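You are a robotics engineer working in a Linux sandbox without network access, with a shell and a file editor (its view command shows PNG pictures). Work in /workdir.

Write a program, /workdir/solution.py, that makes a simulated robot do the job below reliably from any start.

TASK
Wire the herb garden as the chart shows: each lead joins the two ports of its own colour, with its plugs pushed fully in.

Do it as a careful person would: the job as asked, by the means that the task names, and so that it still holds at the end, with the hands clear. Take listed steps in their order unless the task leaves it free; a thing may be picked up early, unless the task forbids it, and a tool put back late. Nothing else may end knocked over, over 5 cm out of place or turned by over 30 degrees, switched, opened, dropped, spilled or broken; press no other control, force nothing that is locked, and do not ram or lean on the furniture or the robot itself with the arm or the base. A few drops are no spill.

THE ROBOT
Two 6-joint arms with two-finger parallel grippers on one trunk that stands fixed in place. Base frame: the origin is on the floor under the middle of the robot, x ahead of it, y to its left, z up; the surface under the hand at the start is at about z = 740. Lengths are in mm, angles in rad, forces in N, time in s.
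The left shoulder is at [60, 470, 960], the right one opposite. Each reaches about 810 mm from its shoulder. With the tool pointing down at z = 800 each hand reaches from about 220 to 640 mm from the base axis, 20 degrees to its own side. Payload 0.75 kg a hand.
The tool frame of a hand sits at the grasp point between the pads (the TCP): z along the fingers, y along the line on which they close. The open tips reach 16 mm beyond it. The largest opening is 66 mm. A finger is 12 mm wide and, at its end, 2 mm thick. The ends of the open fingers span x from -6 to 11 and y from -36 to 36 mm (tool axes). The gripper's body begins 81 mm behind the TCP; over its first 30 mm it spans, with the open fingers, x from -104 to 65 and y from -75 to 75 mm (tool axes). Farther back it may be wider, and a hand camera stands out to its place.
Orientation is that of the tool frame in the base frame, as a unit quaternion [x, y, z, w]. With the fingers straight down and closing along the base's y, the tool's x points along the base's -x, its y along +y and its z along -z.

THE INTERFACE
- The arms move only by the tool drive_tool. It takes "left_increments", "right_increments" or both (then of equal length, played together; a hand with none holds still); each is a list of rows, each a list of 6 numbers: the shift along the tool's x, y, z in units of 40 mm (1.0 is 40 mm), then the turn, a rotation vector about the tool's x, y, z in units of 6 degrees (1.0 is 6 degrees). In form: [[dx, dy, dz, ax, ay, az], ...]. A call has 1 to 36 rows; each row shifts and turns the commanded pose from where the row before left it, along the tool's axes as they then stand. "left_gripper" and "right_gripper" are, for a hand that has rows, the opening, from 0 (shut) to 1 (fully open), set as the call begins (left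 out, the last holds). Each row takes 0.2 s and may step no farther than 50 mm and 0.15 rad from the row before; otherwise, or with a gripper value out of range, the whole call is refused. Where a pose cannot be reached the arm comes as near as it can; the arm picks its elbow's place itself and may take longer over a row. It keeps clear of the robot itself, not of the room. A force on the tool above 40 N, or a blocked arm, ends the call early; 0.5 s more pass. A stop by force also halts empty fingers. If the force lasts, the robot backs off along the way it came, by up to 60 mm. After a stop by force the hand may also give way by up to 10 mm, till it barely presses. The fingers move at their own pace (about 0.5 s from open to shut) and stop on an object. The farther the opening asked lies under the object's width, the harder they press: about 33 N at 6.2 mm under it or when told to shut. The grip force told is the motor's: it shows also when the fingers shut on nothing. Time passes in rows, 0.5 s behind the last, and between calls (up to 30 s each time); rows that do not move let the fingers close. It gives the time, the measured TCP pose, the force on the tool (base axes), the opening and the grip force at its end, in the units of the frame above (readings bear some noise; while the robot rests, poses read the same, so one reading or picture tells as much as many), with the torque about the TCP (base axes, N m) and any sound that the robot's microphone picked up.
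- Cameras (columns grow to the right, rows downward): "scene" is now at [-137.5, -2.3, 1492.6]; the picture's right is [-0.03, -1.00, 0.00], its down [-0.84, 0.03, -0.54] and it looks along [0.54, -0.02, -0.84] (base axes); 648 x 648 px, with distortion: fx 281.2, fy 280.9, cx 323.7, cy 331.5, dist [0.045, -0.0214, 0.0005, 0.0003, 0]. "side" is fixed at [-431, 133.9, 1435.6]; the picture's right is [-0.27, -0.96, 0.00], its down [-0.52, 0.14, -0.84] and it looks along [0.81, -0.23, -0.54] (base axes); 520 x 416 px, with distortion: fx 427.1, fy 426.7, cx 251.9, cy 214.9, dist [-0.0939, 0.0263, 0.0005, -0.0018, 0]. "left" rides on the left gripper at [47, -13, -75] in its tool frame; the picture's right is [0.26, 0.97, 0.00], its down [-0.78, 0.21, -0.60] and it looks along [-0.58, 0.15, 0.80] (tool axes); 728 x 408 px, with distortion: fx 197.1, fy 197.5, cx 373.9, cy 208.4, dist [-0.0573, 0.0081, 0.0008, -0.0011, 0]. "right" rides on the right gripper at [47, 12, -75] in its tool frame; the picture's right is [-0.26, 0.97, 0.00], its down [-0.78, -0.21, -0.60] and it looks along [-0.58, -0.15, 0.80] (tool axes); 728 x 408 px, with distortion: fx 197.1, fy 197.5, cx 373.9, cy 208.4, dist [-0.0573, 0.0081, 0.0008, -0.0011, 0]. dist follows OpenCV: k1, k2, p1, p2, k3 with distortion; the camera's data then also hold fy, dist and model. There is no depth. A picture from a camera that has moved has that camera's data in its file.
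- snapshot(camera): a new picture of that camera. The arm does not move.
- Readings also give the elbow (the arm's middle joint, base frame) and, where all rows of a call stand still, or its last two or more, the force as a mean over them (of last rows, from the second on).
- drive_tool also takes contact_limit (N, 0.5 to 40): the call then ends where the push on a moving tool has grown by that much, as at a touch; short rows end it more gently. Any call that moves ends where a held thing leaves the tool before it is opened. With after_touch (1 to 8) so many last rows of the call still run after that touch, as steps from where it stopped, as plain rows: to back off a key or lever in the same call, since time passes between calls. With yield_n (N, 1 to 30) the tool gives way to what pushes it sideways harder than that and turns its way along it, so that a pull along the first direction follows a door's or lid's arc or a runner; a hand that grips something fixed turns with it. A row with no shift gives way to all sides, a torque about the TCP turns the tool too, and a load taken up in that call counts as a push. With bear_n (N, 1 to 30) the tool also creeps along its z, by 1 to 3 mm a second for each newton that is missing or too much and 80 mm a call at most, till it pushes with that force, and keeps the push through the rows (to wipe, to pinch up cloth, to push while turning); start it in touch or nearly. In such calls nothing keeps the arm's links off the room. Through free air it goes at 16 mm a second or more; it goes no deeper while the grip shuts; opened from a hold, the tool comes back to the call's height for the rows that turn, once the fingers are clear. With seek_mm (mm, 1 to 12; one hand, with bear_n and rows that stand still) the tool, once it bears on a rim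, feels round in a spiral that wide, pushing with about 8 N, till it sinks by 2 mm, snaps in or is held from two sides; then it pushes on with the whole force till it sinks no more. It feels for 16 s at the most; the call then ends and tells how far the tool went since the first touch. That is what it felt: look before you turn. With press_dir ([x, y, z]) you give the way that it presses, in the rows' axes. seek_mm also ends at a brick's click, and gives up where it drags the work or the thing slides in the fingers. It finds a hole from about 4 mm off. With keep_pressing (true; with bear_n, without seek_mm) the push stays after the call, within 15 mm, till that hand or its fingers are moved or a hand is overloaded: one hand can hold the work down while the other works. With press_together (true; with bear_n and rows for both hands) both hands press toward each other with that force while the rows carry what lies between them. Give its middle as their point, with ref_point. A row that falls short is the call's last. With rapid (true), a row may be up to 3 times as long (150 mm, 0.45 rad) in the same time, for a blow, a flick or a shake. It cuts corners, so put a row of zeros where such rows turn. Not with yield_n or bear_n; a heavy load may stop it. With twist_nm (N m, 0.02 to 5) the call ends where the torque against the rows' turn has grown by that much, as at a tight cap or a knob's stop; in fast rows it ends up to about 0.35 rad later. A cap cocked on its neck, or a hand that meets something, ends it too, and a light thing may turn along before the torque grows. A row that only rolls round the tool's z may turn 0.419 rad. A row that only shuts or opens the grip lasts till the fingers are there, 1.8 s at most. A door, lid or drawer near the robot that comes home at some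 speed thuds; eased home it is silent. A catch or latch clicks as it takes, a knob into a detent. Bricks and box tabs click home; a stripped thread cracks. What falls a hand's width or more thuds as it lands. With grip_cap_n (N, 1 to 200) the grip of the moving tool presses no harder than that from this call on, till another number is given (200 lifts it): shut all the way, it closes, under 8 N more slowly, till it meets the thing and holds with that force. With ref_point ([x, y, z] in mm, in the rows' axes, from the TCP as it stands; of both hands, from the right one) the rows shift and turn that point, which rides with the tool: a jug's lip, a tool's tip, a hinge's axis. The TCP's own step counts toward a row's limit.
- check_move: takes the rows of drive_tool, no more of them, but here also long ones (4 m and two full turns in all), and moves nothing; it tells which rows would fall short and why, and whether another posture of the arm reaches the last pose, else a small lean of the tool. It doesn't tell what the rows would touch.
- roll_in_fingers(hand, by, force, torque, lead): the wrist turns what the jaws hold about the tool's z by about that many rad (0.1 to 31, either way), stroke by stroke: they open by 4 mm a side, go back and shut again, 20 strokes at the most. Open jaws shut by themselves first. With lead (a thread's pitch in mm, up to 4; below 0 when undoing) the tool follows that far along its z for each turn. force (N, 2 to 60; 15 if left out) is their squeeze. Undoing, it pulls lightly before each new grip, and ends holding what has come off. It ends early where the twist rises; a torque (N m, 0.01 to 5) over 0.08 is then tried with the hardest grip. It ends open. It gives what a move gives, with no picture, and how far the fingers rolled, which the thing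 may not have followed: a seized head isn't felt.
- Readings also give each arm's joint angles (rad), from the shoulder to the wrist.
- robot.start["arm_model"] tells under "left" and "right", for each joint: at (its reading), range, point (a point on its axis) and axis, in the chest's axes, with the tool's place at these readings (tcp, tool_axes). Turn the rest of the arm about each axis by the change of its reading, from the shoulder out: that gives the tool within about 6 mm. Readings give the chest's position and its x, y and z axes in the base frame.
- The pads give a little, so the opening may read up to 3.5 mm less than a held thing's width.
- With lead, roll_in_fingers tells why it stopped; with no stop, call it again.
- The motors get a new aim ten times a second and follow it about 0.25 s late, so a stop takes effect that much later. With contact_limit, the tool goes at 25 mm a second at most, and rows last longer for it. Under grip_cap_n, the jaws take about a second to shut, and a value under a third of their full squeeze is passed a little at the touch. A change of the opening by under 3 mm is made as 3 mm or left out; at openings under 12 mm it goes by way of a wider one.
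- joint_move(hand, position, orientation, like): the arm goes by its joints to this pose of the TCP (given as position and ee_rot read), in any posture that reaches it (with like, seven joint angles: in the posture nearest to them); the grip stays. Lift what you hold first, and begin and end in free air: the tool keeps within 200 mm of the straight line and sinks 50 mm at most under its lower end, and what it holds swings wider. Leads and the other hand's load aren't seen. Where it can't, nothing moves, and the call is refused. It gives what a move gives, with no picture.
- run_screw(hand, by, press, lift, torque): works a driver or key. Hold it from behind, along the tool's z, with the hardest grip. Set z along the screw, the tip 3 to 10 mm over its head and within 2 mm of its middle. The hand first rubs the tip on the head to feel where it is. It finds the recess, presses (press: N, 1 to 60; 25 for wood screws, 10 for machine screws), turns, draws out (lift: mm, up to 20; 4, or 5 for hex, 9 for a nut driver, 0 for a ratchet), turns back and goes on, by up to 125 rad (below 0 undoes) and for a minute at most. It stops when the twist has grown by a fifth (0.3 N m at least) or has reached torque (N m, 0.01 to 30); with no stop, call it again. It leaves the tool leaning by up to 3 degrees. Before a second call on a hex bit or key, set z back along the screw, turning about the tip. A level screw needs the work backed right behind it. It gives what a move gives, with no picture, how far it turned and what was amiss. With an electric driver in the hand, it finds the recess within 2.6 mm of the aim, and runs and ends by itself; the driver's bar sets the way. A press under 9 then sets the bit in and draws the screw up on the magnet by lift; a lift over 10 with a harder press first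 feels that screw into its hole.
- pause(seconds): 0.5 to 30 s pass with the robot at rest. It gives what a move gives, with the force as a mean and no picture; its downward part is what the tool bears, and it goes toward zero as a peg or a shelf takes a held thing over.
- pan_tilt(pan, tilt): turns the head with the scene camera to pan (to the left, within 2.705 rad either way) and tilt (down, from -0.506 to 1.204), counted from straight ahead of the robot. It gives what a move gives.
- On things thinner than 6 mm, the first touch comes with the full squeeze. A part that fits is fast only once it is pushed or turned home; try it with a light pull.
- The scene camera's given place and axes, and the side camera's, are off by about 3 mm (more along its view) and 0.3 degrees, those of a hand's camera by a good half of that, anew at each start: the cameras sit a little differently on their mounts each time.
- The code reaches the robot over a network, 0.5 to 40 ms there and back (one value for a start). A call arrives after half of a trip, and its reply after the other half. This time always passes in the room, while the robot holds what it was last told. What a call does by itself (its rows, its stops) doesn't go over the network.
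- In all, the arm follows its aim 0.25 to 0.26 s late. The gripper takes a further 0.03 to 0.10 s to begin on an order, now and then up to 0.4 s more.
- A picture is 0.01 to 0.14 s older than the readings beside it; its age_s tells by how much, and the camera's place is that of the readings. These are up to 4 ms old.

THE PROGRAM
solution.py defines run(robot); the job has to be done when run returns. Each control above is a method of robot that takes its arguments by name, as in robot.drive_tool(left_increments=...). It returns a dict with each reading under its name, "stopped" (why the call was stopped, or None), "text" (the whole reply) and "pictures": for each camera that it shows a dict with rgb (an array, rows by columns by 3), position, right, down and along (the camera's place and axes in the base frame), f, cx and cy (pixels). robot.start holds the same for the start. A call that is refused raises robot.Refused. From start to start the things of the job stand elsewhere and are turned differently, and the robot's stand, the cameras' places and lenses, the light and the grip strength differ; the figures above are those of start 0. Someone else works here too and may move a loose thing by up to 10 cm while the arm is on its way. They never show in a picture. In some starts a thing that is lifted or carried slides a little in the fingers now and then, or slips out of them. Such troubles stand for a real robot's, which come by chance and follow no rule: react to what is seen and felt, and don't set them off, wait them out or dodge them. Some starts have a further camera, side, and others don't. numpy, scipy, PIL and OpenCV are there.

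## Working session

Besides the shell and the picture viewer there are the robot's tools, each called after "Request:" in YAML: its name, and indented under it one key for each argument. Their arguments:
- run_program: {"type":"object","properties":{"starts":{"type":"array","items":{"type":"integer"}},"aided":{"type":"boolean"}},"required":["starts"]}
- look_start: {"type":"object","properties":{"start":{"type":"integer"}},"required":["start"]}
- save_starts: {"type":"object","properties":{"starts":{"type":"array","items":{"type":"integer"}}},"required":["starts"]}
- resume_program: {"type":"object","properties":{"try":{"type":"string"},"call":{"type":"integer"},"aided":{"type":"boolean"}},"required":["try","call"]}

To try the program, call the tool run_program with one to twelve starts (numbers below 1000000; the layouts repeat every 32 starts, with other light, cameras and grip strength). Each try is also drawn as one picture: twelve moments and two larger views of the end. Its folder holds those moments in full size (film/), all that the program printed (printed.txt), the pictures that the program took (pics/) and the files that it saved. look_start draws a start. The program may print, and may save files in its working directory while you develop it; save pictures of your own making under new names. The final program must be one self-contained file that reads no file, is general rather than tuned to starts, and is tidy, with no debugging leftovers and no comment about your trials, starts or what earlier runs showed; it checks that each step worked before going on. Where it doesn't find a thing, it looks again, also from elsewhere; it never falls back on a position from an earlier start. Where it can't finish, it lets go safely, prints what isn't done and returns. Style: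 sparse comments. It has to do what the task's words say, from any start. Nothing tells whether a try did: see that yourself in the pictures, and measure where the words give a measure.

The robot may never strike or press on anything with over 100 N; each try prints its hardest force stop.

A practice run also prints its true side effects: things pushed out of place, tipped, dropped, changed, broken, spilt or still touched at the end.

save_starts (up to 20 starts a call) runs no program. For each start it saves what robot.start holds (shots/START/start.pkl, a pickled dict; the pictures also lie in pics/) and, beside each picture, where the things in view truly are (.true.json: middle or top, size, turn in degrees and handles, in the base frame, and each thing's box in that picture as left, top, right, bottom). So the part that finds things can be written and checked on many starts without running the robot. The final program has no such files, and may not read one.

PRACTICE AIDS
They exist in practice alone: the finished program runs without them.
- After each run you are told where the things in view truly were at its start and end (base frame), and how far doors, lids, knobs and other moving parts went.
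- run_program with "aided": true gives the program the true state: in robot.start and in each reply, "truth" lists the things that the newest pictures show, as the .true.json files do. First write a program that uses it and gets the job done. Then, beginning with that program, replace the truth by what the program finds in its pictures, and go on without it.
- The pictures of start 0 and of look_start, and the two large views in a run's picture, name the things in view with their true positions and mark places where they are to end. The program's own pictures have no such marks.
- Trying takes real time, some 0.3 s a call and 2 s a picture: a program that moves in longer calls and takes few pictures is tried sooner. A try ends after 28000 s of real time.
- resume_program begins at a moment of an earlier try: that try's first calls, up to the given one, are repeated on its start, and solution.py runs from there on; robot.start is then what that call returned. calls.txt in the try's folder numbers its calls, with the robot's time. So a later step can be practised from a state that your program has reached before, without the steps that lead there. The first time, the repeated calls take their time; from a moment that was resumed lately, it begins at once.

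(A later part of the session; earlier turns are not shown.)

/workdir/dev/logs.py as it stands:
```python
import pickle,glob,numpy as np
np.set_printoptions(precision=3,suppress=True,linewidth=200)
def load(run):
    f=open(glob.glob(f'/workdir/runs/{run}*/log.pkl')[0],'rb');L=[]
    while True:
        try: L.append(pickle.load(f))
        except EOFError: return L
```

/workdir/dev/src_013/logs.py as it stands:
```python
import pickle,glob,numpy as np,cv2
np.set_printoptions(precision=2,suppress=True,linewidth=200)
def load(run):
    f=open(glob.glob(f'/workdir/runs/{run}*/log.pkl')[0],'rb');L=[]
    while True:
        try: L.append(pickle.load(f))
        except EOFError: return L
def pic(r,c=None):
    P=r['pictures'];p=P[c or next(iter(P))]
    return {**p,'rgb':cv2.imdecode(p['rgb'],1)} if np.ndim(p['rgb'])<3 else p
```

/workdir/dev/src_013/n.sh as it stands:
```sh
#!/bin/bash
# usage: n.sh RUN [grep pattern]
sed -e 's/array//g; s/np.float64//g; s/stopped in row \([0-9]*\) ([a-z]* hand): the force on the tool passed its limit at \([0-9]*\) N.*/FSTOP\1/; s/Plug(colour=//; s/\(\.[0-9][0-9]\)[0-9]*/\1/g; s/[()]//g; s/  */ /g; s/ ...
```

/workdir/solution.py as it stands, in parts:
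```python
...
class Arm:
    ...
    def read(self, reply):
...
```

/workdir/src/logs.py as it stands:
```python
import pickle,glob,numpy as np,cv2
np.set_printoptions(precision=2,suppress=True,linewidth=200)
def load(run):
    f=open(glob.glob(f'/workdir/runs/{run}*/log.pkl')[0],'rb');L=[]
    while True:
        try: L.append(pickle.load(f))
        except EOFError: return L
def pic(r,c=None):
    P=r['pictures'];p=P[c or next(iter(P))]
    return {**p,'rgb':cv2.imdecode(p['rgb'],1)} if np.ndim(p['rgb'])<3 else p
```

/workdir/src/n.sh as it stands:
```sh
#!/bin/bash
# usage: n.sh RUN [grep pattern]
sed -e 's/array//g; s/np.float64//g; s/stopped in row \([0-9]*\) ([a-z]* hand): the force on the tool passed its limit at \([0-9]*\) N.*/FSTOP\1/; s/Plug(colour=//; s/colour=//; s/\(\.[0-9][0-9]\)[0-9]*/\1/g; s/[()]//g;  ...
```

View /workdir/runs/025_start222/film.png

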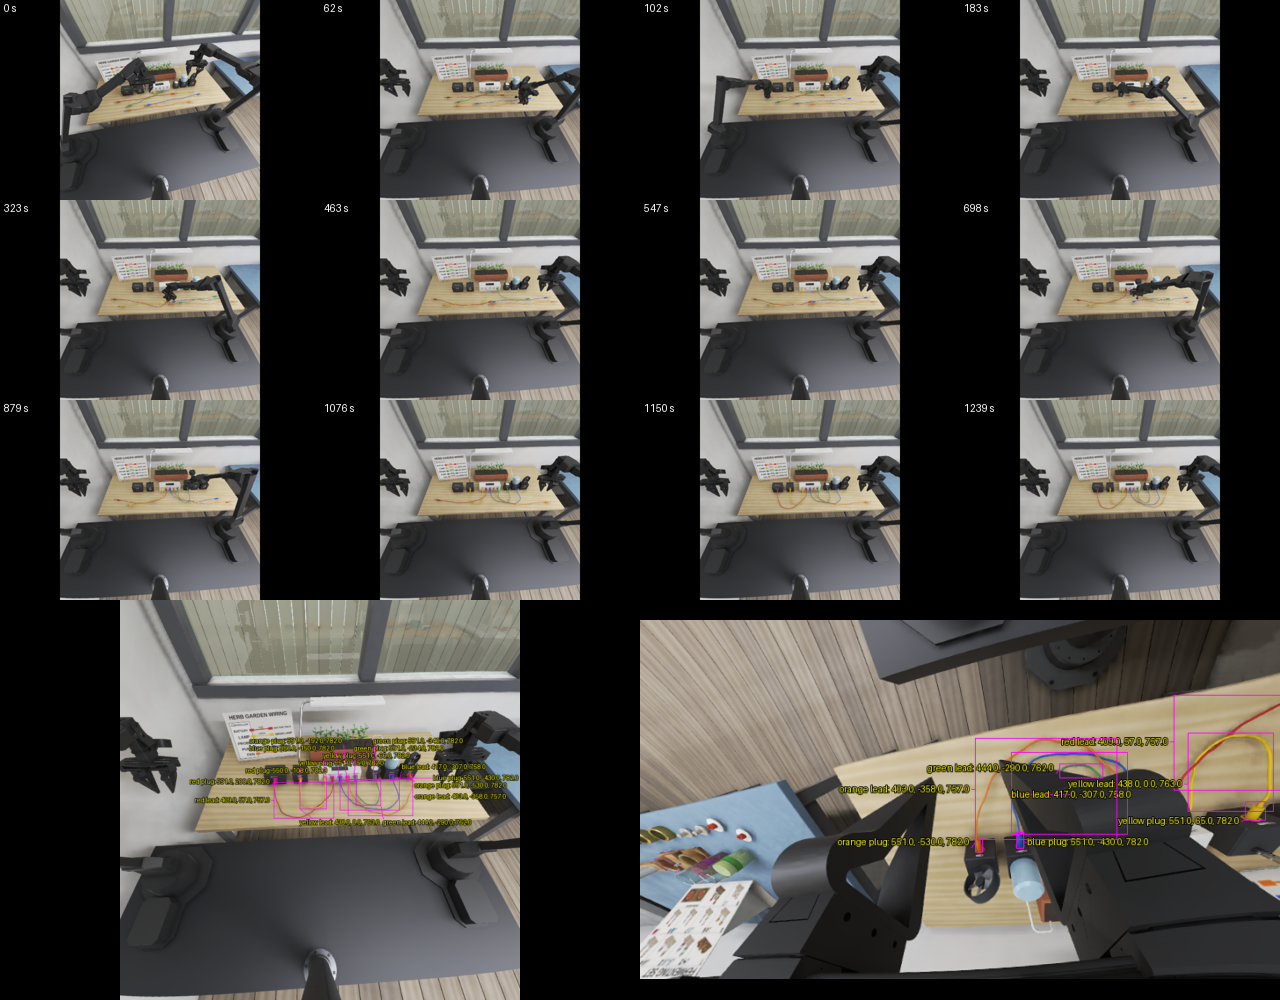

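```bash
cd /workdir/src; cat env.py; cat > q17.py <<'E'
from env import *
import sys,glob
for d in sorted(glob.glob('/workdir/runs/02[345]_start*')):
    L=load(d.split('/')[-1])
    last={}
    for name,k,r in L:
        for t in r.get('truth',[]):
            if t['name'].endswith('plug') and abs(t['centre'][2]-782)<2:
                last[t['name'],round(t['centre'][1]/10)]=t['centre'][0]
    xs=np.array(list(last.values()))
    print(d[-12:], np.round(np.sort((xs+25)%50-25),2))
E
python3 q17.py
```

```text
import sys
sys.path.insert(0,'/workdir/src')
from logs import *
VERB=[False]
def note(*a):
    if VERB[0]: print(*a)
for _f in ('head.py','vis.py','arm.py','plan.py'):
    try: exec(open('/workdir/src/'+_f).read())
    except FileNotFoundError: pass
023_start192 [ 1.  1.  1.  1.  1.  1.  1.  1.  1.  1.  8. 15.]
023_start193 [1. 1. 1. 1. 1. 1. 1. 1. 1. 1. 4.]
023_start194 [ 1.  1.  1.  1.  1.  1.  1.  1.  1.  1.  9. 17.]
023_start195 [ 1.  1.  1.  1.  1.  1.  1.  1.  1.  1. 15. 18. 21.]
023_start196 [ 1.  1.  1.  1.  1.  1.  1.  1.  1.  1. 18. 20.]
023_start197 [ 1.  1.  1.  1.  1.  1.  1.  1.  1.  1.  8. 10. 21.]
023_start198 [-16.   1.   1.   1.   1.   1.   1.   1.   1.   1.   1.   9.]
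023_start199 [1. 1. 1. 1. 1. 1. 1. 1. 1. 1. 9.]
024_start203 [1. 1. 1. 1. 1. 1. 1. 1. 1. 1. 8.]
024_start204 [ 1.  1.  1.  1.  1.  1.  1.  1.  1.  1.  3. 10.]
024_start206 [-15.  -4.   0.   1.   1.   1.   1.   1.   1.   1.   1.   1.  14.  17.  21.]
024_start207 [ 1.  1.  1.  1.  1.  1.  1.  1.  1.  1. 19.]
024_start208 [-18.   1.   1.   1.   1.   1.   1.   1.   1.   1.   1.   7.]
024_start209 [ 0.  1.  1.  1.  1.  1.  1.  1.  1.  1.  2.  6.  9. 20. 22.]
024_start210 [-20.   1.   1.   1.   1.   1.   1.   1.   1.   1.   1.  10.]
024_start211 [-24.   0.   1.   1.   1.   1.   1.   1.   1.   1.   1.   9.  18.]
024_start212 [1. 1. 1. 1. 1. 1. 1. 5.]
024_start213 [-6.  1.  1.  1.  1.  1.  1.  1.  1.  1.  1. 17.]
024_start214 [-23. -10.   1.   1.   1.   1.   1.   1.   1.   1.   2.   2.  11.  11.  21.]
024_start215 [-17. -14.   1.   1.   1.   1.   1.   1.   1.   1.   1.   1.]
025_start212 [-23. -10.  -8.   1.   1.   1.   1.   1.   1.   1.   1.   1.   1.   9.]
025_start214 [ 1.  1.  1.  1.  1.  1.  1.  1.  1.  1. 10. 20.]
025_start216 [-17.   1.   1.   1.   1.   1.   1.   1.   1.   1.   1.  13.]
025_start217 [-17.   1.   1.   1.   1.   1.   1.   1.   1.   1.   1.  17.]
025_start218 [-14.   1.   1.   1.   1.   1.   1.   1.   1.   1.   1.]
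025_start219 [-18.   1.   1.   1.   1.   1.   1.   1.   1.   1.   1.  18.  18.]
025_start220 [1. 1. 1. 1. 1. 1. 1. 1. 1. 1. 6.]
025_start221 [ 0.  1.  1.  1.  1.  1.  1.  1.  1.  1. 16. 17.]
025_start222 [ 0.  0.  1.  1.  1.  1.  1.  1.  1.  1. 10. 12.]
025_start223 [ 1.  1.  1.  1.  1.  1.  1.  1.  1.  1.  7. 18.]
```

```bash
cd /workdir/src; W=170 ./n.sh 025_start222 'PLUG|RESULT|relaxed|CUT|push F' | awk '/PLUG .red. \[406/,/RESULT red/' | tail -12;  W=170 ./n.sh 025_start222 'PLUG|RESULT|relaxed|CUT|push F' | awk '/PLUG .blue. \[405/,/RESULT blue/' | tail -12; W=170 ./n.sh 025_start221 'PLUG|RESULT|relaxed|CUT|push F' | awk '/PLUG .orange. \[347/,/RESULT orange/' | tail -9; for s in 206 209 211; do W=170 ./n.sh 024_start$s 'RESULT|relaxed|CUT|push F' | grep -B9 -E 'RESULT.*True \[(450|500|550),'; echo; done
```

```text
 push F 12.00 20.36 d 18.34 g 1.89 [1.1 4.3] [-31.1 -16.6 8.5] False [541, -108, 782, 86, 91]
 push F 15.00 20.36 d 21.22 g 2.88 [1.3 4.4] [-34.3 -15.5 9.4] False [544, -108, 782, 87, 91]
 push F 15.00 20.36 d 24.64 g 3.42 [0.5 5.2] [-27.6 -10.7 4. ] False [547, -108, 782, 87, 91]
 push F 15.00 20.36 d 28.40 g 3.76 [0.9 5.3] [-31.9 -13.8 7.2] True [550, -108, 782, 87, 91]
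 CUT right stopped in row 4 right hand: the held thing left the tool; the commanded pose is now the measured one []
 push F 15.00 20.36 d 39.90 g 11.50 [-6.9 15. ] [9.6 8.4 -1.1] True [550, -108, 782, 88, 91]
 CUT right FSTOP8
 push F 15.00 20.36 d 38.25 g -1.65 [-5.2 12.7] [1.2 1.7 -2. ] True [550, -108, 782, 88, 91]
 CUT right FSTOP9
 push F 18.00 20.36 d 39.46 g 1.22 [-6.2 13.2] [-0.4 0.3 -1.9] True [550, -108, 782, 88, 91]
 relaxed 14.83 [6. 3.3 -1.9] [550, -108, 782, 88, 91]
 RESULT red 1.95 True [550, -108, 782, 88, 91] t 618.90
 push F 12.00 20.20 d 19.04 g 0.94 [1.3 -1.1] [-27. -11.4 5.3] False [541, -150, 782, 108, 90]
 push F 15.00 20.20 d 20.90 g 1.86 [1.6 -1.3] [-28.5 -11.2 3.4] False [543, -150, 782, 105, 90]
 push F 18.00 20.20 d 24.26 g 3.36 [1.3 -0.9] [-27.9 -9.2 5.1] False [546, -150, 782, 104, 90]
 push F 18.00 20.20 d 28.38 g 4.12 [1.7 -1.4] [-28. -7.4 6.5] True [550, -150, 782, 108, 91]
 CUT right FSTOP8
 push F 18.00 20.20 d 27.36 g -1.02 [1.3 -2.7] [-0.8 0.6 1.9] True [550, -150, 782, 76, 90]
 CUT right FSTOP8
 push F 21.00 20.20 d 27.70 g 0.34 [0.7 -1.4] [2.9 3.1 0. ] True [550, -150, 782, 77, 89]
 CUT right FSTOP9
 push F 24.00 20.20 d 28.05 g 0.35 [0.4 -0.1] [2.9 1.4 0.2] True [550, -150, 782, 73, 89]
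 relaxed 3.79 [3.9 2.7 -0.8] [550, -150, 782, 73, 89]
 RESULT blue 1.73 True [550, -150, 782, 73, 89] t 782.90
 push F 15.00 19.91 d 29.60 g 3.34 [0.3 -1.8] [-24. -11.2 9. ] False [543, -42, 782, 86, 91]
 push F 15.00 19.91 d 33.78 g 4.17 [0.1 -1.3] [-19.2 -5.8 6.6] False [547, -42, 782, 86, 91]
 push F 15.00 19.91 d 36.62 g 2.84 [0.3 -1.3] [-22.9 -6.3 10.5] True [550, -42, 782, 88, 90]
 CUT right FSTOP9
 push F 15.00 19.91 d 35.65 g -0.97 [0.7 -1.8] [-4.1 -3.7 0.9] True [549, -42, 782, 91, 90]
 push F 18.00 19.91 d 36.52 g 0.87 [-0.1 -0.9] [-26.6 -11.8 6.1] True [550, -42, 782, 90, 90]
 push F 21.00 19.91 d 36.80 g 0.28 [0.2 -1. ] [-31.8 -12.3 9.4] True [550, -42, 782, 90, 90]
 relaxed 3.02 [1.4 4.4 3. ] [550, -42, 782, 90, 90]
 RESULT orange 1.28 True [550, -42, 782, 90, 90] t 839.70
 push F 15.00 22.52 d 28.44 g 2.82 [-0.6 2. ] [-15.8 0.8 -3.6] False [494, -430, 782, 90, 90]
 push F 15.00 22.52 d 32.21 g 3.77 [-1.1 0.9] [-28.1 0.2 8.4] False [496, -430, 782, 108, 91]
 push F 15.00 22.52 d 36.31 g 4.10 [-1.4 0.3] [-28.4 -0.8 10.5] False [498, -430, 782, 105, 91]
 push F 15.00 22.52 d 40.46 g 4.14 [-1.8 0. ] [-26.5 -1.5 8.6] True [500, -430, 782, 101, 91]
 push F 15.00 22.52 d 41.89 g 1.43 [-2. -0.1] [-31.3 0.8 13. ] True [500, -430, 782, 94, 90]
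 push F 18.00 22.52 d 41.76 g -0.13 [-1.9 0.2] [-34.2 1. 14.8] True [500, -430, 782, 92, 90]
 CUT right FSTOP9
 push F 21.00 22.52 d 41.52 g -0.24 [-1.7 0.6] [-2.7 -1.8 -2.9] True [500, -430, 782, 80, 90]
 relaxed 5.21 [0.7 1.4 -2.1] [500, -430, 782, 79, 90]
 RESULT orange 0.72 True [500, -430, 782, 79, 90] t 1284.90

 push F 6.00 22.86 d 21.56 g 3.90 [0.2 0.7] [-12.8 -0.2 -4.3] False [492, -330, 782, 89, 90]
 push F 6.00 22.86 d 26.85 g 5.29 [-0. 0.6] [-10.6 0.8 -5. ] False [497, -330, 782, 88, 90]
 push F 6.00 22.86 d 30.19 g 3.35 [0.1 0.4] [-16.4 -1.8 -0.6] True [500, -330, 782, 90, 90]
 CUT right FSTOP5
 push F 12 22.86 d 29.44 g -0.76 [0.4 0.3] [4. 2.2 -2.7] True [500, -330, 782, 87, 90]
 CUT right FSTOP9
 push F 15 22.86 d 29.65 g 0.22 [0.3 0.2] [2.3 3. -2. ] True [500, -330, 782, 88, 90]
 push F 18 22.86 d 30.16 g 0.51 [0.3 -0.2] [-25.9 -1.1 -2.8] True [500, -330, 782, 91, 90]
 relaxed 3.31 [1.1 0.4 -0.9] [500, -330, 782, 91, 90]
 RESULT blue 2.87 True [500, -330, 782, 92, 90] t 953.70

 push F 15.00 20.13 d 32.43 g 3.72 [-0. 2.4] [-23.1 16.4 5.1] False [495, -8, 782, 89, 89]
 push F 15.00 20.13 d 37.00 g 4.57 [-0.1 2.1] [-23.7 16.3 4.6] False [498, -8, 782, 89, 89]
 push F 15.00 20.13 d 40.25 g 3.25 [-0.4 2.1] [-25. 15.4 7. ] True [500, -8, 782, 89, 90]
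 CUT left FSTOP9
 push F 15.00 20.13 d 39.81 g -0.44 [-0.6 2.2] [-3.9 6.5 -2.4] True [500, -8, 782, 91, 90]
 CUT left FSTOP9
 push F 18.00 20.13 d 39.94 g 0.12 [-1. 2.2] [-4.6 6.4 -2.2] True [500, -8, 782, 90, 90]
 push F 21.00 20.13 d 40.58 g 0.64 [-0.3 1.8] [-31.7 20.1 5.8] True [500, -8, 782, 90, 90]
 relaxed 3.58 [4.1 -6.9 -0.2] [500, -8, 782, 90, 90]
 RESULT red 0.84 True [500, -8, 782, 90, 90] t 320.70
```

```bash
cd /workdir/src; for f in head vis arm plan job; do cp $f.py ${f}_025.py; done; sh mk --final; cp ../solution.py /workdir/dev/final_025.py; grep -nE "note\(|#D|LIMIT|Rec\(|open\(|truth|\.near\(|\.lying\(" ../solution.py; wc -l ../solution.py; python3 - <<'E'
import ast,re
src=open('/workdir/solution.py').read()
t=ast.parse(src)
names=[]
for n in ast.walk(t):
    if isinstance(n,(ast.FunctionDef,ast.ClassDef)): names.append(n.name)
    if isinstance(n,ast.Name) and isinstance(n.ctx,ast.Store): names.append(n.id)
    if isinstance(n,ast.Attribute) and isinstance(n.ctx,ast.Store): names.append(n.attr)
    if isinstance(n,ast.arg): names.append(n.arg)
    if isinstance(n,ast.alias): names.append(n.asname or n.name)
for n in sorted(set(names)):
    if len(re.findall(r'\b'+n+r'\b',src))<2: print('once:',n)
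for f in ast.walk(t):
    if isinstance(f,ast.FunctionDef):
        st={n.id for n in ast.walk(f) if isinstance(n,ast.Name) and isinstance(n.ctx,ast.Store)}|{a.arg for a in f.args.args}
        ld={n.id for n in ast.walk(f) if isinstance(n,ast.Name) and isinstance(n.ctx,ast.Load)}
        u=st-ld-{'_','self'}
        if u: print(f.name,u)
print(max(len(l) for l in src.split('\n')))
E
sh mk
```

```text
1615 ../solution.py
120
```

Request:
run_program:
  starts: [224,225,226,227,228,229,230,231,232,233,234,235]
  aided: true

```text
start 224: the program ran to its end; ended at 1285 s after 945 calls; force stops 1, the hardest at 40 N; side effects: none; picture: runs/026_start224/film.png
truly, at the start (base frame, mm): red lead middle [387.0, -70.0, 743.0]; red plug middle [376.0, 230.0, 747.0], turned 1.0 degrees; red plug middle [385.0, -369.0, 747.0], turned 175.0 degrees; yellow lead middle [341.0, -231.0, 745.0]; yellow plug middle [426.0, -44.0, 747.0], turned 142.0 degrees; yellow plug middle [332.0, -440.0, 747.0], turned 7.0 degrees; green lead middle [332.0, -101.0, 745.0]; green plug middle [339.0, 96.0, 747.0], turned 10.0 degrees; green plug middle [311.0, -297.0, 747.0], turned -178.0 degrees; blue lead middle [329.0, -175.0, 743.0]; blue plug middle [286.0, 108.0, 747.0], turned 8.0 degrees; blue plug middle [377.0, -458.0, 747.0], turned -172.0 degrees; orange lead middle [250.0, -66.0, 743.0]; orange plug middle [253.0, 250.0, 747.0], turned 0.0 degrees; orange plug middle [245.0, -382.0, 747.0], turned 179.0 degrees
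truly, at the end (base frame, mm): red lead middle [312.0, 43.0, 755.0]; red plug middle [451.0, 200.0, 782.0], turned -90.0 degrees; red plug middle [451.0, -108.0, 782.0], turned 92.0 degrees; yellow lead middle [339.0, 3.0, 761.0]; yellow plug middle [451.0, 65.0, 782.0], turned -90.0 degrees; yellow plug middle [451.0, -66.0, 782.0], turned -91.0 degrees; green lead middle [344.0, -289.0, 762.0]; green plug middle [451.0, -234.0, 782.0], turned 89.0 degrees; green plug middle [451.0, -340.0, 782.0], turned -92.0 degrees; blue lead middle [314.0, -298.0, 757.0]; blue plug middle [451.0, -150.0, 782.0], turned 89.0 degrees; blue plug middle [451.0, -430.0, 782.0], turned 95.0 degrees; orange lead middle [303.0, -357.0, 758.0]; orange plug middle [451.0, -192.0, 782.0], turned 89.0 degrees; orange plug middle [451.0, -530.0, 782.0], turned -90.0 degrees

start 225: the program ran to its end; ended at 1125 s after 828 calls; force stops 1, the hardest at 40 N; side effects: none; picture: runs/026_start225/film.png
truly, at the start (base frame, mm): red lead middle [474.0, 64.0, 743.0]; red plug middle [436.0, 363.0, 747.0], turned 8.0 degrees; red plug middle [511.0, -235.0, 747.0], turned -173.0 degrees; yellow lead middle [447.0, -119.0, 744.0]; yellow plug middle [438.0, 94.0, 747.0], turned 3.0 degrees; yellow plug middle [455.0, -331.0, 747.0], turned -178.0 degrees; green lead middle [421.0, -20.0, 744.0]; green plug middle [435.0, 179.0, 747.0], turned 175.0 degrees; green plug middle [398.0, -219.0, 747.0], turned -18.0 degrees; blue lead middle [418.0, -255.0, 743.0]; blue plug middle [370.0, 26.0, 747.0], turned 7.0 degrees; blue plug middle [459.0, -538.0, 747.0], turned -171.0 degrees; orange lead middle [393.0, -41.0, 744.0]; orange plug middle [367.0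, 273.0, 747.0], turned 5.0 degrees; orange plug middle [415.0, -356.0, 747.0], turned -177.0 degrees
truly, at the end (base frame, mm): red lead middle [408.0, 147.0, 757.0]; red plug middle [551.0, 300.0, 782.0], turned 90.0 degrees; red plug middle [551.0, -8.0, 782.0], turned 91.0 degrees; yellow lead middle [436.0, 99.0, 765.0]; yellow plug middle [551.0, 165.0, 782.0], turned 92.0 degrees; yellow plug middle [551.0, 34.0, 782.0], turned -89.0 degrees; green lead middle [444.0, -189.0, 761.0]; green plug middle [551.0, -134.0, 782.0], turned 89.0 degrees; green plug middle [551.0, -240.0, 782.0], turned -92.0 degrees; blue lead middle [411.0, -195.0, 759.0]; blue plug middle [551.0, -50.0, 782.0], turned -90.0 degrees; blue plug middle [551.0, -330.0, 782.0], turned -90.0 degrees; orange lead middle [409.0, -283.0, 757.0]; orange plug middle [551.0, -92.0, 782.0], turned 90.0 degrees; orange plug middle [551.0, -430.0, 782.0], turned 90.0 degrees

start 226: the program ran to its end; ended at 1155 s after 840 calls; force stops 1, the hardest at 40 N; side effects: none; picture: runs/026_start226/film.png
truly, at the start (base frame, mm): red lead middle [447.0, 16.0, 743.0]; red plug middle [428.0, 317.0, 747.0], turned 4.0 degrees; red plug middle [464.0, -284.0, 747.0], turned -177.0 degrees; yellow lead middle [386.0, -143.0, 744.0]; yellow plug middle [387.0, 70.0, 747.0], turned 0.0 degrees; yellow plug middle [384.0, -355.0, 747.0], turned 179.0 degrees; green lead middle [350.0, 76.0, 744.0]; green plug middle [337.0, 275.0, 747.0], turned -177.0 degrees; green plug middle [365.0, -124.0, 747.0], turned 5.0 degrees; blue lead middle [352.0, -219.0, 743.0]; blue plug middle [325.0, 67.0, 747.0], turned 6.0 degrees; blue plug middle [378.0, -504.0, 747.0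], turned -175.0 degrees; orange lead middle [288.0, 26.0, 743.0]; orange plug middle [275.0, 342.0, 747.0], turned 3.0 degrees; orange plug middle [299.0, -290.0, 747.0], turned -178.0 degrees; wiring chart middle [715.0, 423.0, 865.0], turned -77.0 degrees
truly, at the end (base frame, mm): red lead middle [358.0, 145.0, 757.0]; red plug middle [501.0, 300.0, 782.0], turned 90.0 degrees; red plug middle [501.0, -8.0, 782.0], turned 90.0 degrees; yellow lead middle [389.0, 101.0, 761.0]; yellow plug middle [501.0, 165.0, 782.0], turned -90.0 degrees; yellow plug middle [501.0, 34.0, 782.0], turned 91.0 degrees; green lead middle [394.0, -190.0, 762.0]; green plug middle [501.0, -134.0, 782.0], turned 89.0 degrees; green plug middle [501.0, -240.0, 782.0], turned 91.0 degrees; blue lead middle [369.0, -208.0, 760.0]; blue plug middle [501.0, -50.0, 782.0], turned 89.0 degrees; blue plug middle [501.0, -330.0, 782.0], turned -90.0 degrees; orange lead middle [353.0, -261.0, 757.0]; orange plug middle [501.0, -92.0, 782.0], turned 89.0 degrees; orange plug middle [501.0, -430.0, 782.0], turned 103.0 degrees

start 227: the program ran to its end; ended at 1222 s after 945 calls; force stops 6, the hardest at 40 N; side effects: none; picture: runs/026_start227/film.png
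truly, at the start (base frame, mm): red lead middle [448.0, -29.0, 743.0]; red plug middle [392.0, 267.0, 747.0], turned 8.0 degrees; red plug middle [510.0, -324.0, 747.0], turned -171.0 degrees; yellow lead middle [436.0, -195.0, 744.0]; yellow plug middle [455.0, 17.0, 747.0], turned -4.0 degrees; yellow plug middle [416.0, -406.0, 747.0], turned 174.0 degrees; green lead middle [425.0, 66.0, 747.0]; green plug middle [438.0, 266.0, 747.0], turned 176.0 degrees; green plug middle [427.0, -134.0, 747.0], turned 1.0 degrees; blue lead middle [470.0, -213.0, 744.0]; blue plug middle [508.0, 65.0, 747.0], turned -171.0 degrees; blue plug middle [422.0, -491.0, 747.0], turned -9.0 degrees; orange lead middle [337.0, -56.0, 743.0]; orange plug middle [336.0, 260.0, 747.0], turned 0.0 degrees; orange plug middle [335.0, -372.0, 747.0], turned 179.0 degrees
truly, at the end (base frame, mm): red lead middle [408.0, 98.0, 757.0]; red plug middle [551.0, 250.0, 782.0], turned 91.0 degrees; red plug middle [551.0, -58.0, 782.0], turned 92.0 degrees; yellow lead middle [439.0, 51.0, 762.0]; yellow plug middle [551.0, 115.0, 782.0], turned -95.0 degrees; yellow plug middle [551.0, -16.0, 782.0], turned 90.0 degrees; green lead middle [444.0, -239.0, 762.0]; green plug middle [551.0, -184.0, 782.0], turned 89.0 degrees; green plug middle [551.0, -290.0, 782.0], turned -91.0 degrees; blue lead middle [416.0, -252.0, 757.0]; blue plug middle [551.0, -100.0, 782.0], turned 90.0 degrees; blue plug middle [551.0, -380.0, 782.0], turned 91.0 degrees; orange lead middle [403.0, -308.0, 756.0]; orange plug middle [551.0, -142.0, 782.0], turned 89.0 degrees; orange plug middle [551.0, -480.0, 782.0], turned -92.0 degrees

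start 228: the program ran to its end; ended at 1068 s after 803 calls; force stops 1, the hardest at 40 N; side effects: none; picture: runs/026_start228/film.png
truly, at the start (base frame, mm): red lead middle [412.0, 21.0, 743.0]; red plug middle [367.0, 319.0, 747.0], turned 9.0 degrees; red plug middle [455.0, -277.0, 747.0], turned -172.0 degrees; yellow lead middle [398.0, -68.0, 744.0]; yellow plug middle [404.0, 144.0, 747.0], turned -4.0 degrees; yellow plug middle [395.0, -281.0, 747.0], turned 178.0 degrees; green lead middle [362.0, 10.0, 744.0]; green plug middle [363.0, 210.0, 747.0], turned 179.0 degrees; green plug middle [363.0, -190.0, 747.0], turned 1.0 degrees; blue lead middle [314.0, -147.0, 743.0]; blue plug middle [311.0, 140.0, 747.0], turned 1.0 degrees; blue plug middle [316.0, -434.0, 747.0], turned 180.0 degrees; orange lead middle [343.0, -69.0, 743.0]; orange plug middle [329.0, 247.0, 747.0], turned 3.0 degrees; orange plug middle [355.0, -384.0, 747.0], turned -178.0 degrees
truly, at the end (base frame, mm): red lead middle [359.0, 153.0, 756.0]; red plug middle [501.0, 300.0, 782.0], turned 89.0 degrees; red plug middle [501.0, -8.0, 782.0], turned 90.0 degrees; yellow lead middle [386.0, 98.0, 764.0]; yellow plug middle [501.0, 165.0, 782.0], turned -90.0 degrees; yellow plug middle [501.0, 34.0, 782.0], turned -90.0 degrees; green lead middle [393.0, -189.0, 764.0]; green plug middle [501.0, -134.0, 782.0], turned 89.0 degrees; green plug middle [501.0, -240.0, 782.0], turned -92.0 degrees; blue lead middle [362.0, -189.0, 759.0]; blue plug middle [501.0, -50.0, 782.0], turned 90.0 degrees; blue plug middle [501.0, -330.0, 782.0], turned 92.0 degrees; orange lead middle [355.0, -272.0, 755.0]; orange plug middle [501.0, -92.0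, 782.0], turned 89.0 degrees; orange plug middle [501.0, -430.0, 782.0], turned 95.0 degrees

start 229: the program ran to its end; ended at 1549 s after 1103 calls; force stops 7, the hardest at 40 N; side effects: none; picture: runs/026_start229/film.png
truly, at the start (base frame, mm): red lead middle [424.0, -5.0, 744.0]; red plug middle [441.0, 295.0, 747.0], turned 179.0 degrees; red plug middle [372.0, -301.0, 747.0], turned -15.0 degrees; yellow lead middle [400.0, -80.0, 745.0]; yellow plug middle [397.0, 132.0, 747.0], turned 1.0 degrees; yellow plug middle [397.0, -292.0, 747.0], turned 179.0 degrees; green lead middle [368.0, 61.0, 745.0]; green plug middle [369.0, 258.0, 747.0], turned -171.0 degrees; green plug middle [359.0, -136.0, 747.0], turned 8.0 degrees; blue lead middle [416.0, -151.0, 743.0]; blue plug middle [340.0, 124.0, 747.0], turned 9.0 degrees; blue plug middle [457.0, -432.0, 747.0], turned 178.0 degrees; orange lead middle [338.0, -88.0, 743.0]; orange plug middle [332.0, 228.0, 747.0], turned -1.0 degrees; orange plug middle [347.0, -405.0, 747.0], turned -176.0 degrees
truly, at the end (base frame, mm): red lead middle [360.0, 159.0, 757.0]; red plug middle [501.0, 300.0, 782.0], turned 89.0 degrees; red plug middle [501.0, -8.0, 782.0], turned 90.0 degrees; yellow lead middle [388.0, 100.0, 763.0]; yellow plug middle [501.0, 165.0, 782.0], turned 90.0 degrees; yellow plug middle [501.0, 34.0, 782.0], turned 91.0 degrees; green lead middle [393.0, -189.0, 762.0]; green plug middle [501.0, -134.0, 782.0], turned -88.0 degrees; green plug middle [501.0, -240.0, 782.0], turned -91.0 degrees; blue lead middle [369.0, -210.0, 757.0]; blue plug middle [501.0, -50.0, 782.0], turned 89.0 degrees; blue plug middle [501.0, -330.0, 782.0],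 turned -96.0 degrees; orange lead middle [353.0, -264.0, 755.0]; orange plug middle [501.0, -92.0, 782.0], turned 73.0 degrees; orange plug middle [501.0, -430.0, 782.0], turned 95.0 degrees

start 230: the program ran to its end; ended at 1259 s after 953 calls; force stops 0; side effects: none; picture: runs/026_start230/film.png
truly, at the start (base frame, mm): red lead middle [477.0, 13.0, 743.0]; red plug middle [478.0, 314.0, 747.0], turned 0.0 degrees; red plug middle [474.0, -288.0, 747.0], turned 179.0 degrees; yellow lead middle [438.0, -185.0, 744.0]; yellow plug middle [451.0, 27.0, 747.0], turned -3.0 degrees; yellow plug middle [423.0, -397.0, 747.0], turned 176.0 degrees; green lead middle [414.0, 24.0, 744.0]; green plug middle [459.0, 219.0, 747.0], turned 166.0 degrees; green plug middle [351.0, -165.0, 747.0], turned -28.0 degrees; blue lead middle [373.0, -155.0, 743.0]; blue plug middle [383.0, 132.0, 747.0], turned -1.0 degrees; blue plug middle [362.0, -442.0, 747.0], turned 177.0 degrees; orange lead middle [316.0, -48.0, 743.0]; orange plug middle [351.0, 266.0, 747.0], turned -6.0 degrees; orange plug middle [280.0, -362.0, 747.0], turned 173.0 degrees
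truly, at the end (base frame, mm): red lead middle [358.0, 99.0, 760.0]; red plug middle [501.0, 250.0, 782.0], turned 90.0 degrees; red plug middle [501.0, -58.0, 782.0], turned 89.0 degrees; yellow lead middle [389.0, 51.0, 761.0]; yellow plug middle [501.0, 115.0, 782.0], turned -90.0 degrees; yellow plug middle [501.0, -16.0, 782.0], turned 91.0 degrees; green lead middle [394.0, -240.0, 762.0]; green plug middle [501.0, -184.0, 782.0], turned 89.0 degrees; green plug middle [501.0, -290.0, 782.0], turned -92.0 degrees; blue lead middle [367.0, -255.0, 758.0]; blue plug middle [501.0, -100.0, 782.0], turned -88.0 degrees; blue plug middle [501.0, -380.0, 782.0], turned -95.0 degrees; orange lead middle [353.0, -309.0, 756.0]; orange plug middle [501.0, -142.0, 782.0], turned 89.0 degrees; orange plug middle [501.0, -480.0, 782.0], turned 90.0 degrees

start 231: the program ran to its end; ended at 1486 s after 1235 calls; force stops 0; side effects: none; picture: runs/026_start231/film.png
truly, at the start (base frame, mm): red lead middle [452.0, -63.0, 743.0]; red plug middle [453.0, 238.0, 747.0], turned 0.0 degrees; red plug middle [448.0, -364.0, 747.0], turned 179.0 degrees; yellow lead middle [405.0, -191.0, 744.0]; yellow plug middle [421.0, 20.0, 747.0], turned 171.0 degrees; yellow plug middle [408.0, -404.0, 747.0], turned 2.0 degrees; green lead middle [388.0, -80.0, 744.0]; green plug middle [403.0, 119.0, 747.0], turned 173.0 degrees; green plug middle [375.0, -280.0, 747.0], turned -4.0 degrees; blue lead middle [335.0, -175.0, 743.0]; blue plug middle [344.0, 110.0, 747.0], turned -7.0 degrees; blue plug middle [346.0, -462.0, 747.0], turned 180.0 degrees; orange lead middle [357.0, -50.0, 743.0]; orange plug middle [346.0, 266.0, 747.0], turned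 2.0 degrees; orange plug middle [360.0, -364.0, 747.0], turned 177.0 degrees
truly, at the end (base frame, mm): red lead middle [381.0, 77.0, 758.0]; red plug middle [501.0, 200.0, 782.0], turned 90.0 degrees; red plug middle [501.0, -108.0, 782.0], turned -66.0 degrees; yellow lead middle [404.0, -29.0, 759.0]; yellow plug middle [501.0, 65.0, 782.0], turned -90.0 degrees; yellow plug middle [501.0, -66.0, 782.0], turned -91.0 degrees; green lead middle [394.0, -290.0, 762.0]; green plug middle [501.0, -234.0, 782.0], turned 89.0 degrees; green plug middle [501.0, -340.0, 782.0], turned 156.0 degrees; blue lead middle [362.0, -290.0, 758.0]; blue plug middle [501.0, -150.0, 782.0], turned 89.0 degrees; blue plug middle [501.0, -430.0, 782.0], turned 94.0 degrees; orange lead middle [375.0, -425.0, 749.0]; orange plug middle [501.0, -192.0, 782.0], turned 88.0 degrees; orange plug middle [382.0, -735.0, 747.0], turned -172.0 degrees
Not done: the orange port at y = -522 has no plug pushed home.

start 232: the program ran to its end; ended at 1169 s after 874 calls; force stops 1, the hardest at 40 N; side effects: none; picture: runs/026_start232/film.png
truly, at the start (base frame, mm): red lead middle [445.0, 82.0, 743.0]; red plug middle [447.0, 383.0, 747.0], turned 0.0 degrees; red plug middle [442.0, -219.0, 747.0], turned 179.0 degrees; yellow lead middle [398.0, -109.0, 744.0]; yellow plug middle [408.0, 103.0, 747.0], turned -3.0 degrees; yellow plug middle [386.0, -321.0, 747.0], turned 176.0 degrees; green lead middle [376.0, -4.0, 744.0]; green plug middle [388.0, 196.0, 747.0], turned 176.0 degrees; green plug middle [366.0, -203.0, 747.0], turned -3.0 degrees; blue lead middle [416.0, -214.0, 743.0]; blue plug middle [462.0, 69.0, 747.0], turned -9.0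 degrees; blue plug middle [369.0, -497.0, 747.0], turned 170.0 degrees; orange lead middle [321.0, 47.0, 743.0]; orange plug middle [343.0, 362.0, 747.0], turned -4.0 degrees; orange plug middle [297.0, -268.0, 747.0], turned 175.0 degrees
truly, at the end (base frame, mm): red lead middle [360.0, 159.0, 758.0]; red plug middle [501.0, 300.0, 782.0], turned -89.0 degrees; red plug middle [501.0, -8.0, 782.0], turned -90.0 degrees; yellow lead middle [388.0, 100.0, 764.0]; yellow plug middle [501.0, 165.0, 782.0], turned -90.0 degrees; yellow plug middle [501.0, 34.0, 782.0], turned 91.0 degrees; green lead middle [391.0, -187.0, 765.0]; green plug middle [501.0, -134.0, 782.0], turned -91.0 degrees; green plug middle [501.0, -240.0, 782.0], turned 88.0 degrees; blue lead middle [369.0, -210.0, 758.0]; blue plug middle [501.0, -50.0, 782.0], turned 89.0 degrees; blue plug middle [501.0, -330.0, 782.0], turned -95.0 degrees; orange lead middle [353.0, -260.0, 756.0]; orange plug middle [501.0, -92.0, 782.0], turned 89.0 degrees; orange plug middle [501.0, -430.0, 782.0], turned 92.0 degrees

start 233: the program ran to its end; ended at 1383 s after 1032 calls; force stops 0; side effects: none; picture: runs/026_start233/film.png
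truly, at the start (base frame, mm): red lead middle [450.0, 61.0, 743.0]; red plug middle [403.0, 358.0, 747.0], turned 9.0 degrees; red plug middle [495.0, -237.0, 747.0], turned -172.0 degrees; yellow lead middle [425.0, -49.0, 745.0]; yellow plug middle [438.0, 161.0, 747.0], turned 1.0 degrees; yellow plug middle [359.0, -247.0, 747.0], turned 153.0 degrees; green lead middle [399.0, 65.0, 746.0]; green plug middle [439.0, 259.0, 747.0], turned 177.0 degrees; green plug middle [317.0, -116.0, 747.0], turned -32.0 degrees; blue lead middle [423.0, -91.0, 743.0]; blue plug middle [385.0, 193.0, 747.0], turned 4.0 degrees; blue plug middle [467.0, -375.0, 747.0], turned -173.0 degrees; orange lead middle [368.0, -59.0, 743.0]; orange plug middle [344.0, 256.0, 747.0], turned 5.0 degrees; orange plug middle [391.0, -374.0, 747.0], turned -176.0 degrees
truly, at the end (base frame, mm): red lead middle [407.0, 193.0, 759.0]; red plug middle [551.0, 350.0, 782.0], turned -90.0 degrees; red plug middle [551.0, 42.0, 782.0], turned -90.0 degrees; yellow lead middle [439.0, 151.0, 762.0]; yellow plug middle [551.0, 215.0, 782.0], turned 90.0 degrees; yellow plug middle [551.0, 84.0, 782.0], turned 90.0 degrees; green lead middle [442.0, -136.0, 763.0]; green plug middle [551.0, -84.0, 782.0], turned -90.0 degrees; green plug middle [551.0, -190.0, 782.0], turned -90.0 degrees; blue lead middle [418.0, -156.0, 756.0]; blue plug middle [551.0, 0.0, 782.0], turned 90.0 degrees; blue plug middle [551.0, -280.0, 782.0], turned 92.0 degrees; orange lead middle [404.0, -207.0, 756.0]; orange plug middle [551.0, -42.0, 782.0], turned 90.0 degrees; orange plug middle [551.0, -380.0, 782.0], turned 96.0 degrees

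start 234: the program ran to its end; ended at 1558 s after 1175 calls; force stops 1, the hardest at 40 N; side effects: none; picture: runs/026_start234/film.png
truly, at the start (base frame, mm): red lead middle [413.0, -7.0, 743.0]; red plug middle [402.0, 294.0, 747.0], turned 3.0 degrees; red plug middle [422.0, -308.0, 747.0], turned -178.0 degrees; yellow lead middle [389.0, -256.0, 744.0]; yellow plug middle [348.0, -49.0, 747.0], turned 4.0 degrees; yellow plug middle [439.0, -463.0, 747.0], turned -170.0 degrees; green lead middle [329.0, -141.0, 744.0]; green plug middle [351.0, 58.0, 747.0], turned 174.0 degrees; green plug middle [310.0, -340.0, 747.0], turned -5.0 degrees; blue lead middle [370.0, -327.0, 743.0]; blue plug middle [397.0, -42.0, 747.0], turned 1.0 degrees; blue plug middle [330.0, -611.0, 747.0], turned 171.0 degrees; orange lead middle [366.0, -119.0, 744.0]; orange plug middle [363.0, 196.0, 747.0], turned 0.0 degrees; orange plug middle [408.0, -430.0, 747.0], turned -165.0 degrees
truly, at the end (base frame, mm): red lead middle [323.0, 43.0, 761.0]; red plug middle [451.0, 200.0, 782.0], turned 90.0 degrees; red plug middle [451.0, -108.0, 782.0], turned 90.0 degrees; yellow lead middle [339.0, -3.0, 761.0]; yellow plug middle [451.0, 65.0, 782.0], turned -90.0 degrees; yellow plug middle [451.0, -66.0, 782.0], turned 92.0 degrees; green lead middle [344.0, -288.0, 764.0]; green plug middle [451.0, -234.0, 782.0], turned 90.0 degrees; green plug middle [451.0, -340.0, 782.0], turned 90.0 degrees; blue lead middle [328.0, -317.0, 760.0]; blue plug middle [451.0, -150.0, 782.0], turned 89.0 degrees; blue plug middle [451.0, -430.0, 782.0], turned 94.0 degrees; orange lead middle [313.0, -386.0, 755.0]; orange plug middle [451.0, -192.0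, 782.0], turned 89.0 degrees; orange plug middle [451.0, -530.0, 782.0], turned -90.0 degrees

start 235: the program ran to its end; ended at 1204 s after 870 calls; force stops 0; side effects: none; picture: runs/026_start235/film.png
truly, at the start (base frame, mm): red lead middle [440.0, 28.0, 743.0]; red plug middle [410.0, 327.0, 747.0], turned 6.0 degrees; red plug middle [469.0, -272.0, 747.0], turned -175.0 degrees; yellow lead middle [415.0, -130.0, 744.0]; yellow plug middle [400.0, 82.0, 747.0], turned 4.0 degrees; yellow plug middle [428.0, -342.0, 747.0], turned -177.0 degrees; green lead middle [372.0, 1.0, 744.0]; green plug middle [390.0, 200.0, 747.0], turned 175.0 degrees; green plug middle [356.0, -199.0, 747.0], turned -4.0 degrees; blue lead middle [327.0, -223.0, 743.0]; blue plug middle [310.0, 63.0, 747.0], turned 9.0 degrees; blue plug middle [328.0, -510.0, 747.0], turned 179.0 degrees; orange lead middle [346.0, -127.0, 743.0]; orange plug middle [323.0, 188.0, 747.0], turned 4.0 degrees; orange plug middle [366.0, -443.0, 747.0], turned -177.0 degrees
truly, at the end (base frame, mm): red lead middle [361.0, 150.0, 755.0]; red plug middle [501.0, 300.0, 782.0], turned 90.0 degrees; red plug middle [501.0, -8.0, 782.0], turned 90.0 degrees; yellow lead middle [387.0, 99.0, 767.0]; yellow plug middle [501.0, 165.0, 782.0], turned 90.0 degrees; yellow plug middle [501.0, 34.0, 782.0], turned 90.0 degrees; green lead middle [393.0, -189.0, 765.0]; green plug middle [501.0, -134.0, 782.0], turned 89.0 degrees; green plug middle [501.0, -240.0, 782.0], turned 96.0 degrees; blue lead middle [362.0, -190.0, 759.0]; blue plug middle [501.0, -50.0, 782.0], turned 85.0 degrees; blue plug middle [501.0, -330.0, 782.0], turned -96.0 degrees; orange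 lead middle [357.0, -277.0, 756.0]; orange plug middle [501.0, -92.0, 782.0], turned 79.0 degrees; orange plug middle [501.0, -430.0, 782.0], turned 89.0 degrees
```

```bash
cd /workdir/src; W=160 ./n.sh 026_start231 'PLUG|MOVE|DRAW|FAIL|SEARCH|TROUBLE|CUT|VISIT|RESULT.*False|CALIB|REFUSED' | tail -60
```

```text
CALIBRATED left [3.2 -5.7 -3. ]
CALIBRATED right [-0.1 -0.4 2.3]
DRAW 'orange' [363. -346. 747.] 270 right [15. 0. 0.] [382. -762. 747.] t 44.40
DRAW 'red' [454.5 237. 747. ] 90 left [0. -18. 0.] [406. 448. 747.] t 91.10
DRAW 'blue' [349. -443. 747.] 265 right [15. 0. 0.] [346. -710. 747.] t 137.80
DRAW 'yellow' [419. 16. 747.] 79 left [0. 0. 0.] [346. 362. 747.] t 176.10
DRAW 'green' [381. -261.5 747. ] 270 right [15. 0. 0.] [406. -620. 747.] t 217.70
PLUG 'green' [393. -232. 747.] 90 right [30. 0. 0.] [506. -224. 782.] t 264.10
MOVE 'yellow' [359. -32. 747.] 274 left [15. 0. 0.] None t 350.10
PLUG 'yellow' [327. -57.5 747. ] 280 right [30. 0. 18.] [506. -58. 782.] t 391.00
PLUG 'orange' [363. -152. 747.] 94 right [30. 0. 0.] [506. -184. 782.] t 465.70
PLUG 'red' [399. -65.5 747. ] 285 right [25. 8. 6.] [506. -102. 782.] t 555.90
PLUG 'blue' [342.5 -149.5 747. ] 90 right [30. 0. 0.] [506. -142. 782.] t 630.10
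PLUG 'green' [384.5 -521.5 747. ] 285 right [30. 0. -6.] [506. -330. 782.] t 722.10
PLUG 'yellow' [331. 156. 747.] 105 left [30. 0. -12.] [506. 72. 782.] t 792.60
PLUG 'blue' [345.5 -611.5 747. ] 275 right [30. 0. -12.] [506. -420. 782.] t 873.20
PLUG 'red' [390.5 370. 747. ] 55 left [30. 0. 0.] [506. 208. 782.] t 950.50
PLUG 'orange' [384.5 -711.5 747. ] 280 right [30. 0. 18.] [506. -522. 782.] t 1021.00
 FAIL orange no port
PLUG 'orange' [384.5 -711.5 747. ] 280 right [25. 0. 12.] [506. -522. 782.] t 1046.60
 FAIL orange no port
PLUG 'orange' [381.5 -704. 747. ] 294 right [37. 0. 18.] [506. -522. 782.] t 1071.80
 FAIL orange no port
PLUG 'orange' [386.5 -717. 747. ] 280 right [30. 0. 18.] [506. -522. 782.] t 1099.50
 FAIL orange no port
PLUG 'orange' [384.5 -711.5 747. ] 280 right [25. 0. 12.] [506. -522. 782.] t 1124.30
 FAIL orange no port
PLUG 'orange' [384.5 -711.5 747. ] 280 right [37. 0. 18.] [506. -522. 782.] t 1149.00
 FAIL orange no port
PLUG 'orange' [384.5 -711.5 747. ] 285 right [30. 0. 18.] [506. -522. 782.] t 1176.10
 FAIL orange no port
PLUG 'orange' [386.5 -715. 747. ] 280 right [25. 0. 12.] [506. -522. 782.] t 1201.50
 FAIL orange no port
PLUG 'orange' [384.5 -711.5 747. ] 280 right [37. 0. 18.] [506. -522. 782.] t 1225.70
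 FAIL orange no port
PLUG 'orange' [384.5 -711.5 747. ] 280 right [30. 0. 18.] [506. -522. 782.] t 1252.90
 FAIL orange no port
PLUG 'orange' [384.5 -713. 747. ] 280 right [25. 0. 12.] [506. -522. 782.] t 1278.00
 FAIL orange no port
PLUG 'orange' [386.5 -715.5 747. ] 280 right [37. 0. 18.] [506. -522. 782.] t 1303.00
 FAIL orange no port
PLUG 'orange' [384.5 -711.5 747. ] 280 right [30. 0. 18.] [506. -522. 782.] t 1330.30
 FAIL orange no port
PLUG 'orange' [384.5 -711.5 747. ] 280 right [25. 0. 12.] [506. -522. 782.] t 1355.50
 FAIL orange no port
PLUG 'orange' [383.5 -711.5 747. ] 280 right [37. 0. 18.] [506. -522. 782.] t 1380.80
 FAIL orange no port
PLUG 'orange' [386.5 -715.5 747. ] 280 right [30. 0. 18.] [506. -522. 782.] t 1407.90
 FAIL orange no port
PLUG 'orange' [384.5 -711.5 747. ] 280 right [25. 0. 12.] [506. -522. 782.] t 1433.10
 FAIL orange no port
PLUG 'orange' [384. -711.5 747. ] 280 right [37. 0. 18.] [506. -522. 782.] t 1458.30
 FAIL orange no port
```

```bash
cd /workdir/src; for s in 224 225 226 227 228 229 230 232 233 234 235; do echo "== $s"; W=110 ./n.sh 026_start$s 'MOVE|FAIL|SEARCH|TROUBLE|VISIT|RESULT.*False|REFUSED'; done
```

```text
== 224
 FAIL orange cramped
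 FAIL orange cramped
 FAIL orange cramped
 FAIL orange cramped
 FAIL yellow missed
 RESULT yellow 3.24 False [448, -66, 782, 89, 90] t 563.40
 FAIL orange cramped
 FAIL orange cramped
== 225
 FAIL blue missed
== 226
MOVE 'blue' [491. -353. 747.] 315 right [30. 34. 0.] None t 1007.10
 FAIL blue no port
== 227
 FAIL yellow missed
 FAIL yellow missed
== 228
== 229
 RESULT green 0.66 False [500, -134, 782, 93, 90] t 592.60
 RESULT green 0.25 False [501, -134, 782, 91, 90] t 641.60
 RESULT green 0.47 False [501, -134, 782, 92, 90] t 685.60
VISIT green [506. -128. 782.] True
 RESULT green 0.34 False [501, -134, 782, 92, 90] t 700.30
 RESULT green 0.22 False [501, -134, 782, 91, 90] t 746.90
 RESULT green 0.36 False [501, -134, 782, 92, 90] t 804.70
VISIT green [506. -128. 782.] True
 RESULT green 0.25 False [501, -134, 782, 92, 90] t 819.60
== 230
 FAIL yellow tangled
 FAIL green tangled
== 232
MOVE 'red' [431. -31.5 747. ] 270 left [30. 0. 0.] None t 337.80
== 233
 FAIL orange missed
 FAIL blue tangled
== 234
MOVE 'red' [420. -131. 747.] 274 right [15. 18. 0.] None t 304.00
 FAIL blue missed
MOVE 'blue' [376. -166. 747.] 90 right [15. 0. 0.] None t 396.60
MOVE 'yellow' [306.5 308.5 747. ] 280 left [15. 0. 0.] None t 436.70
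 FAIL yellow turned
 FAIL yellow tangled
MOVE 'yellow' [284.5 -1.5 747. ] 270 left [15. 0. 0.] None t 596.60
 FAIL yellow unseen
 FAIL yellow tangled
 FAIL yellow tangled
 RESULT yellow 3.45 False [447, -66, 782, 90, 90] t 827.40
== 235
 RESULT orange 3.01 False [501, -430, 782, 92, 90] t 1129.00
```

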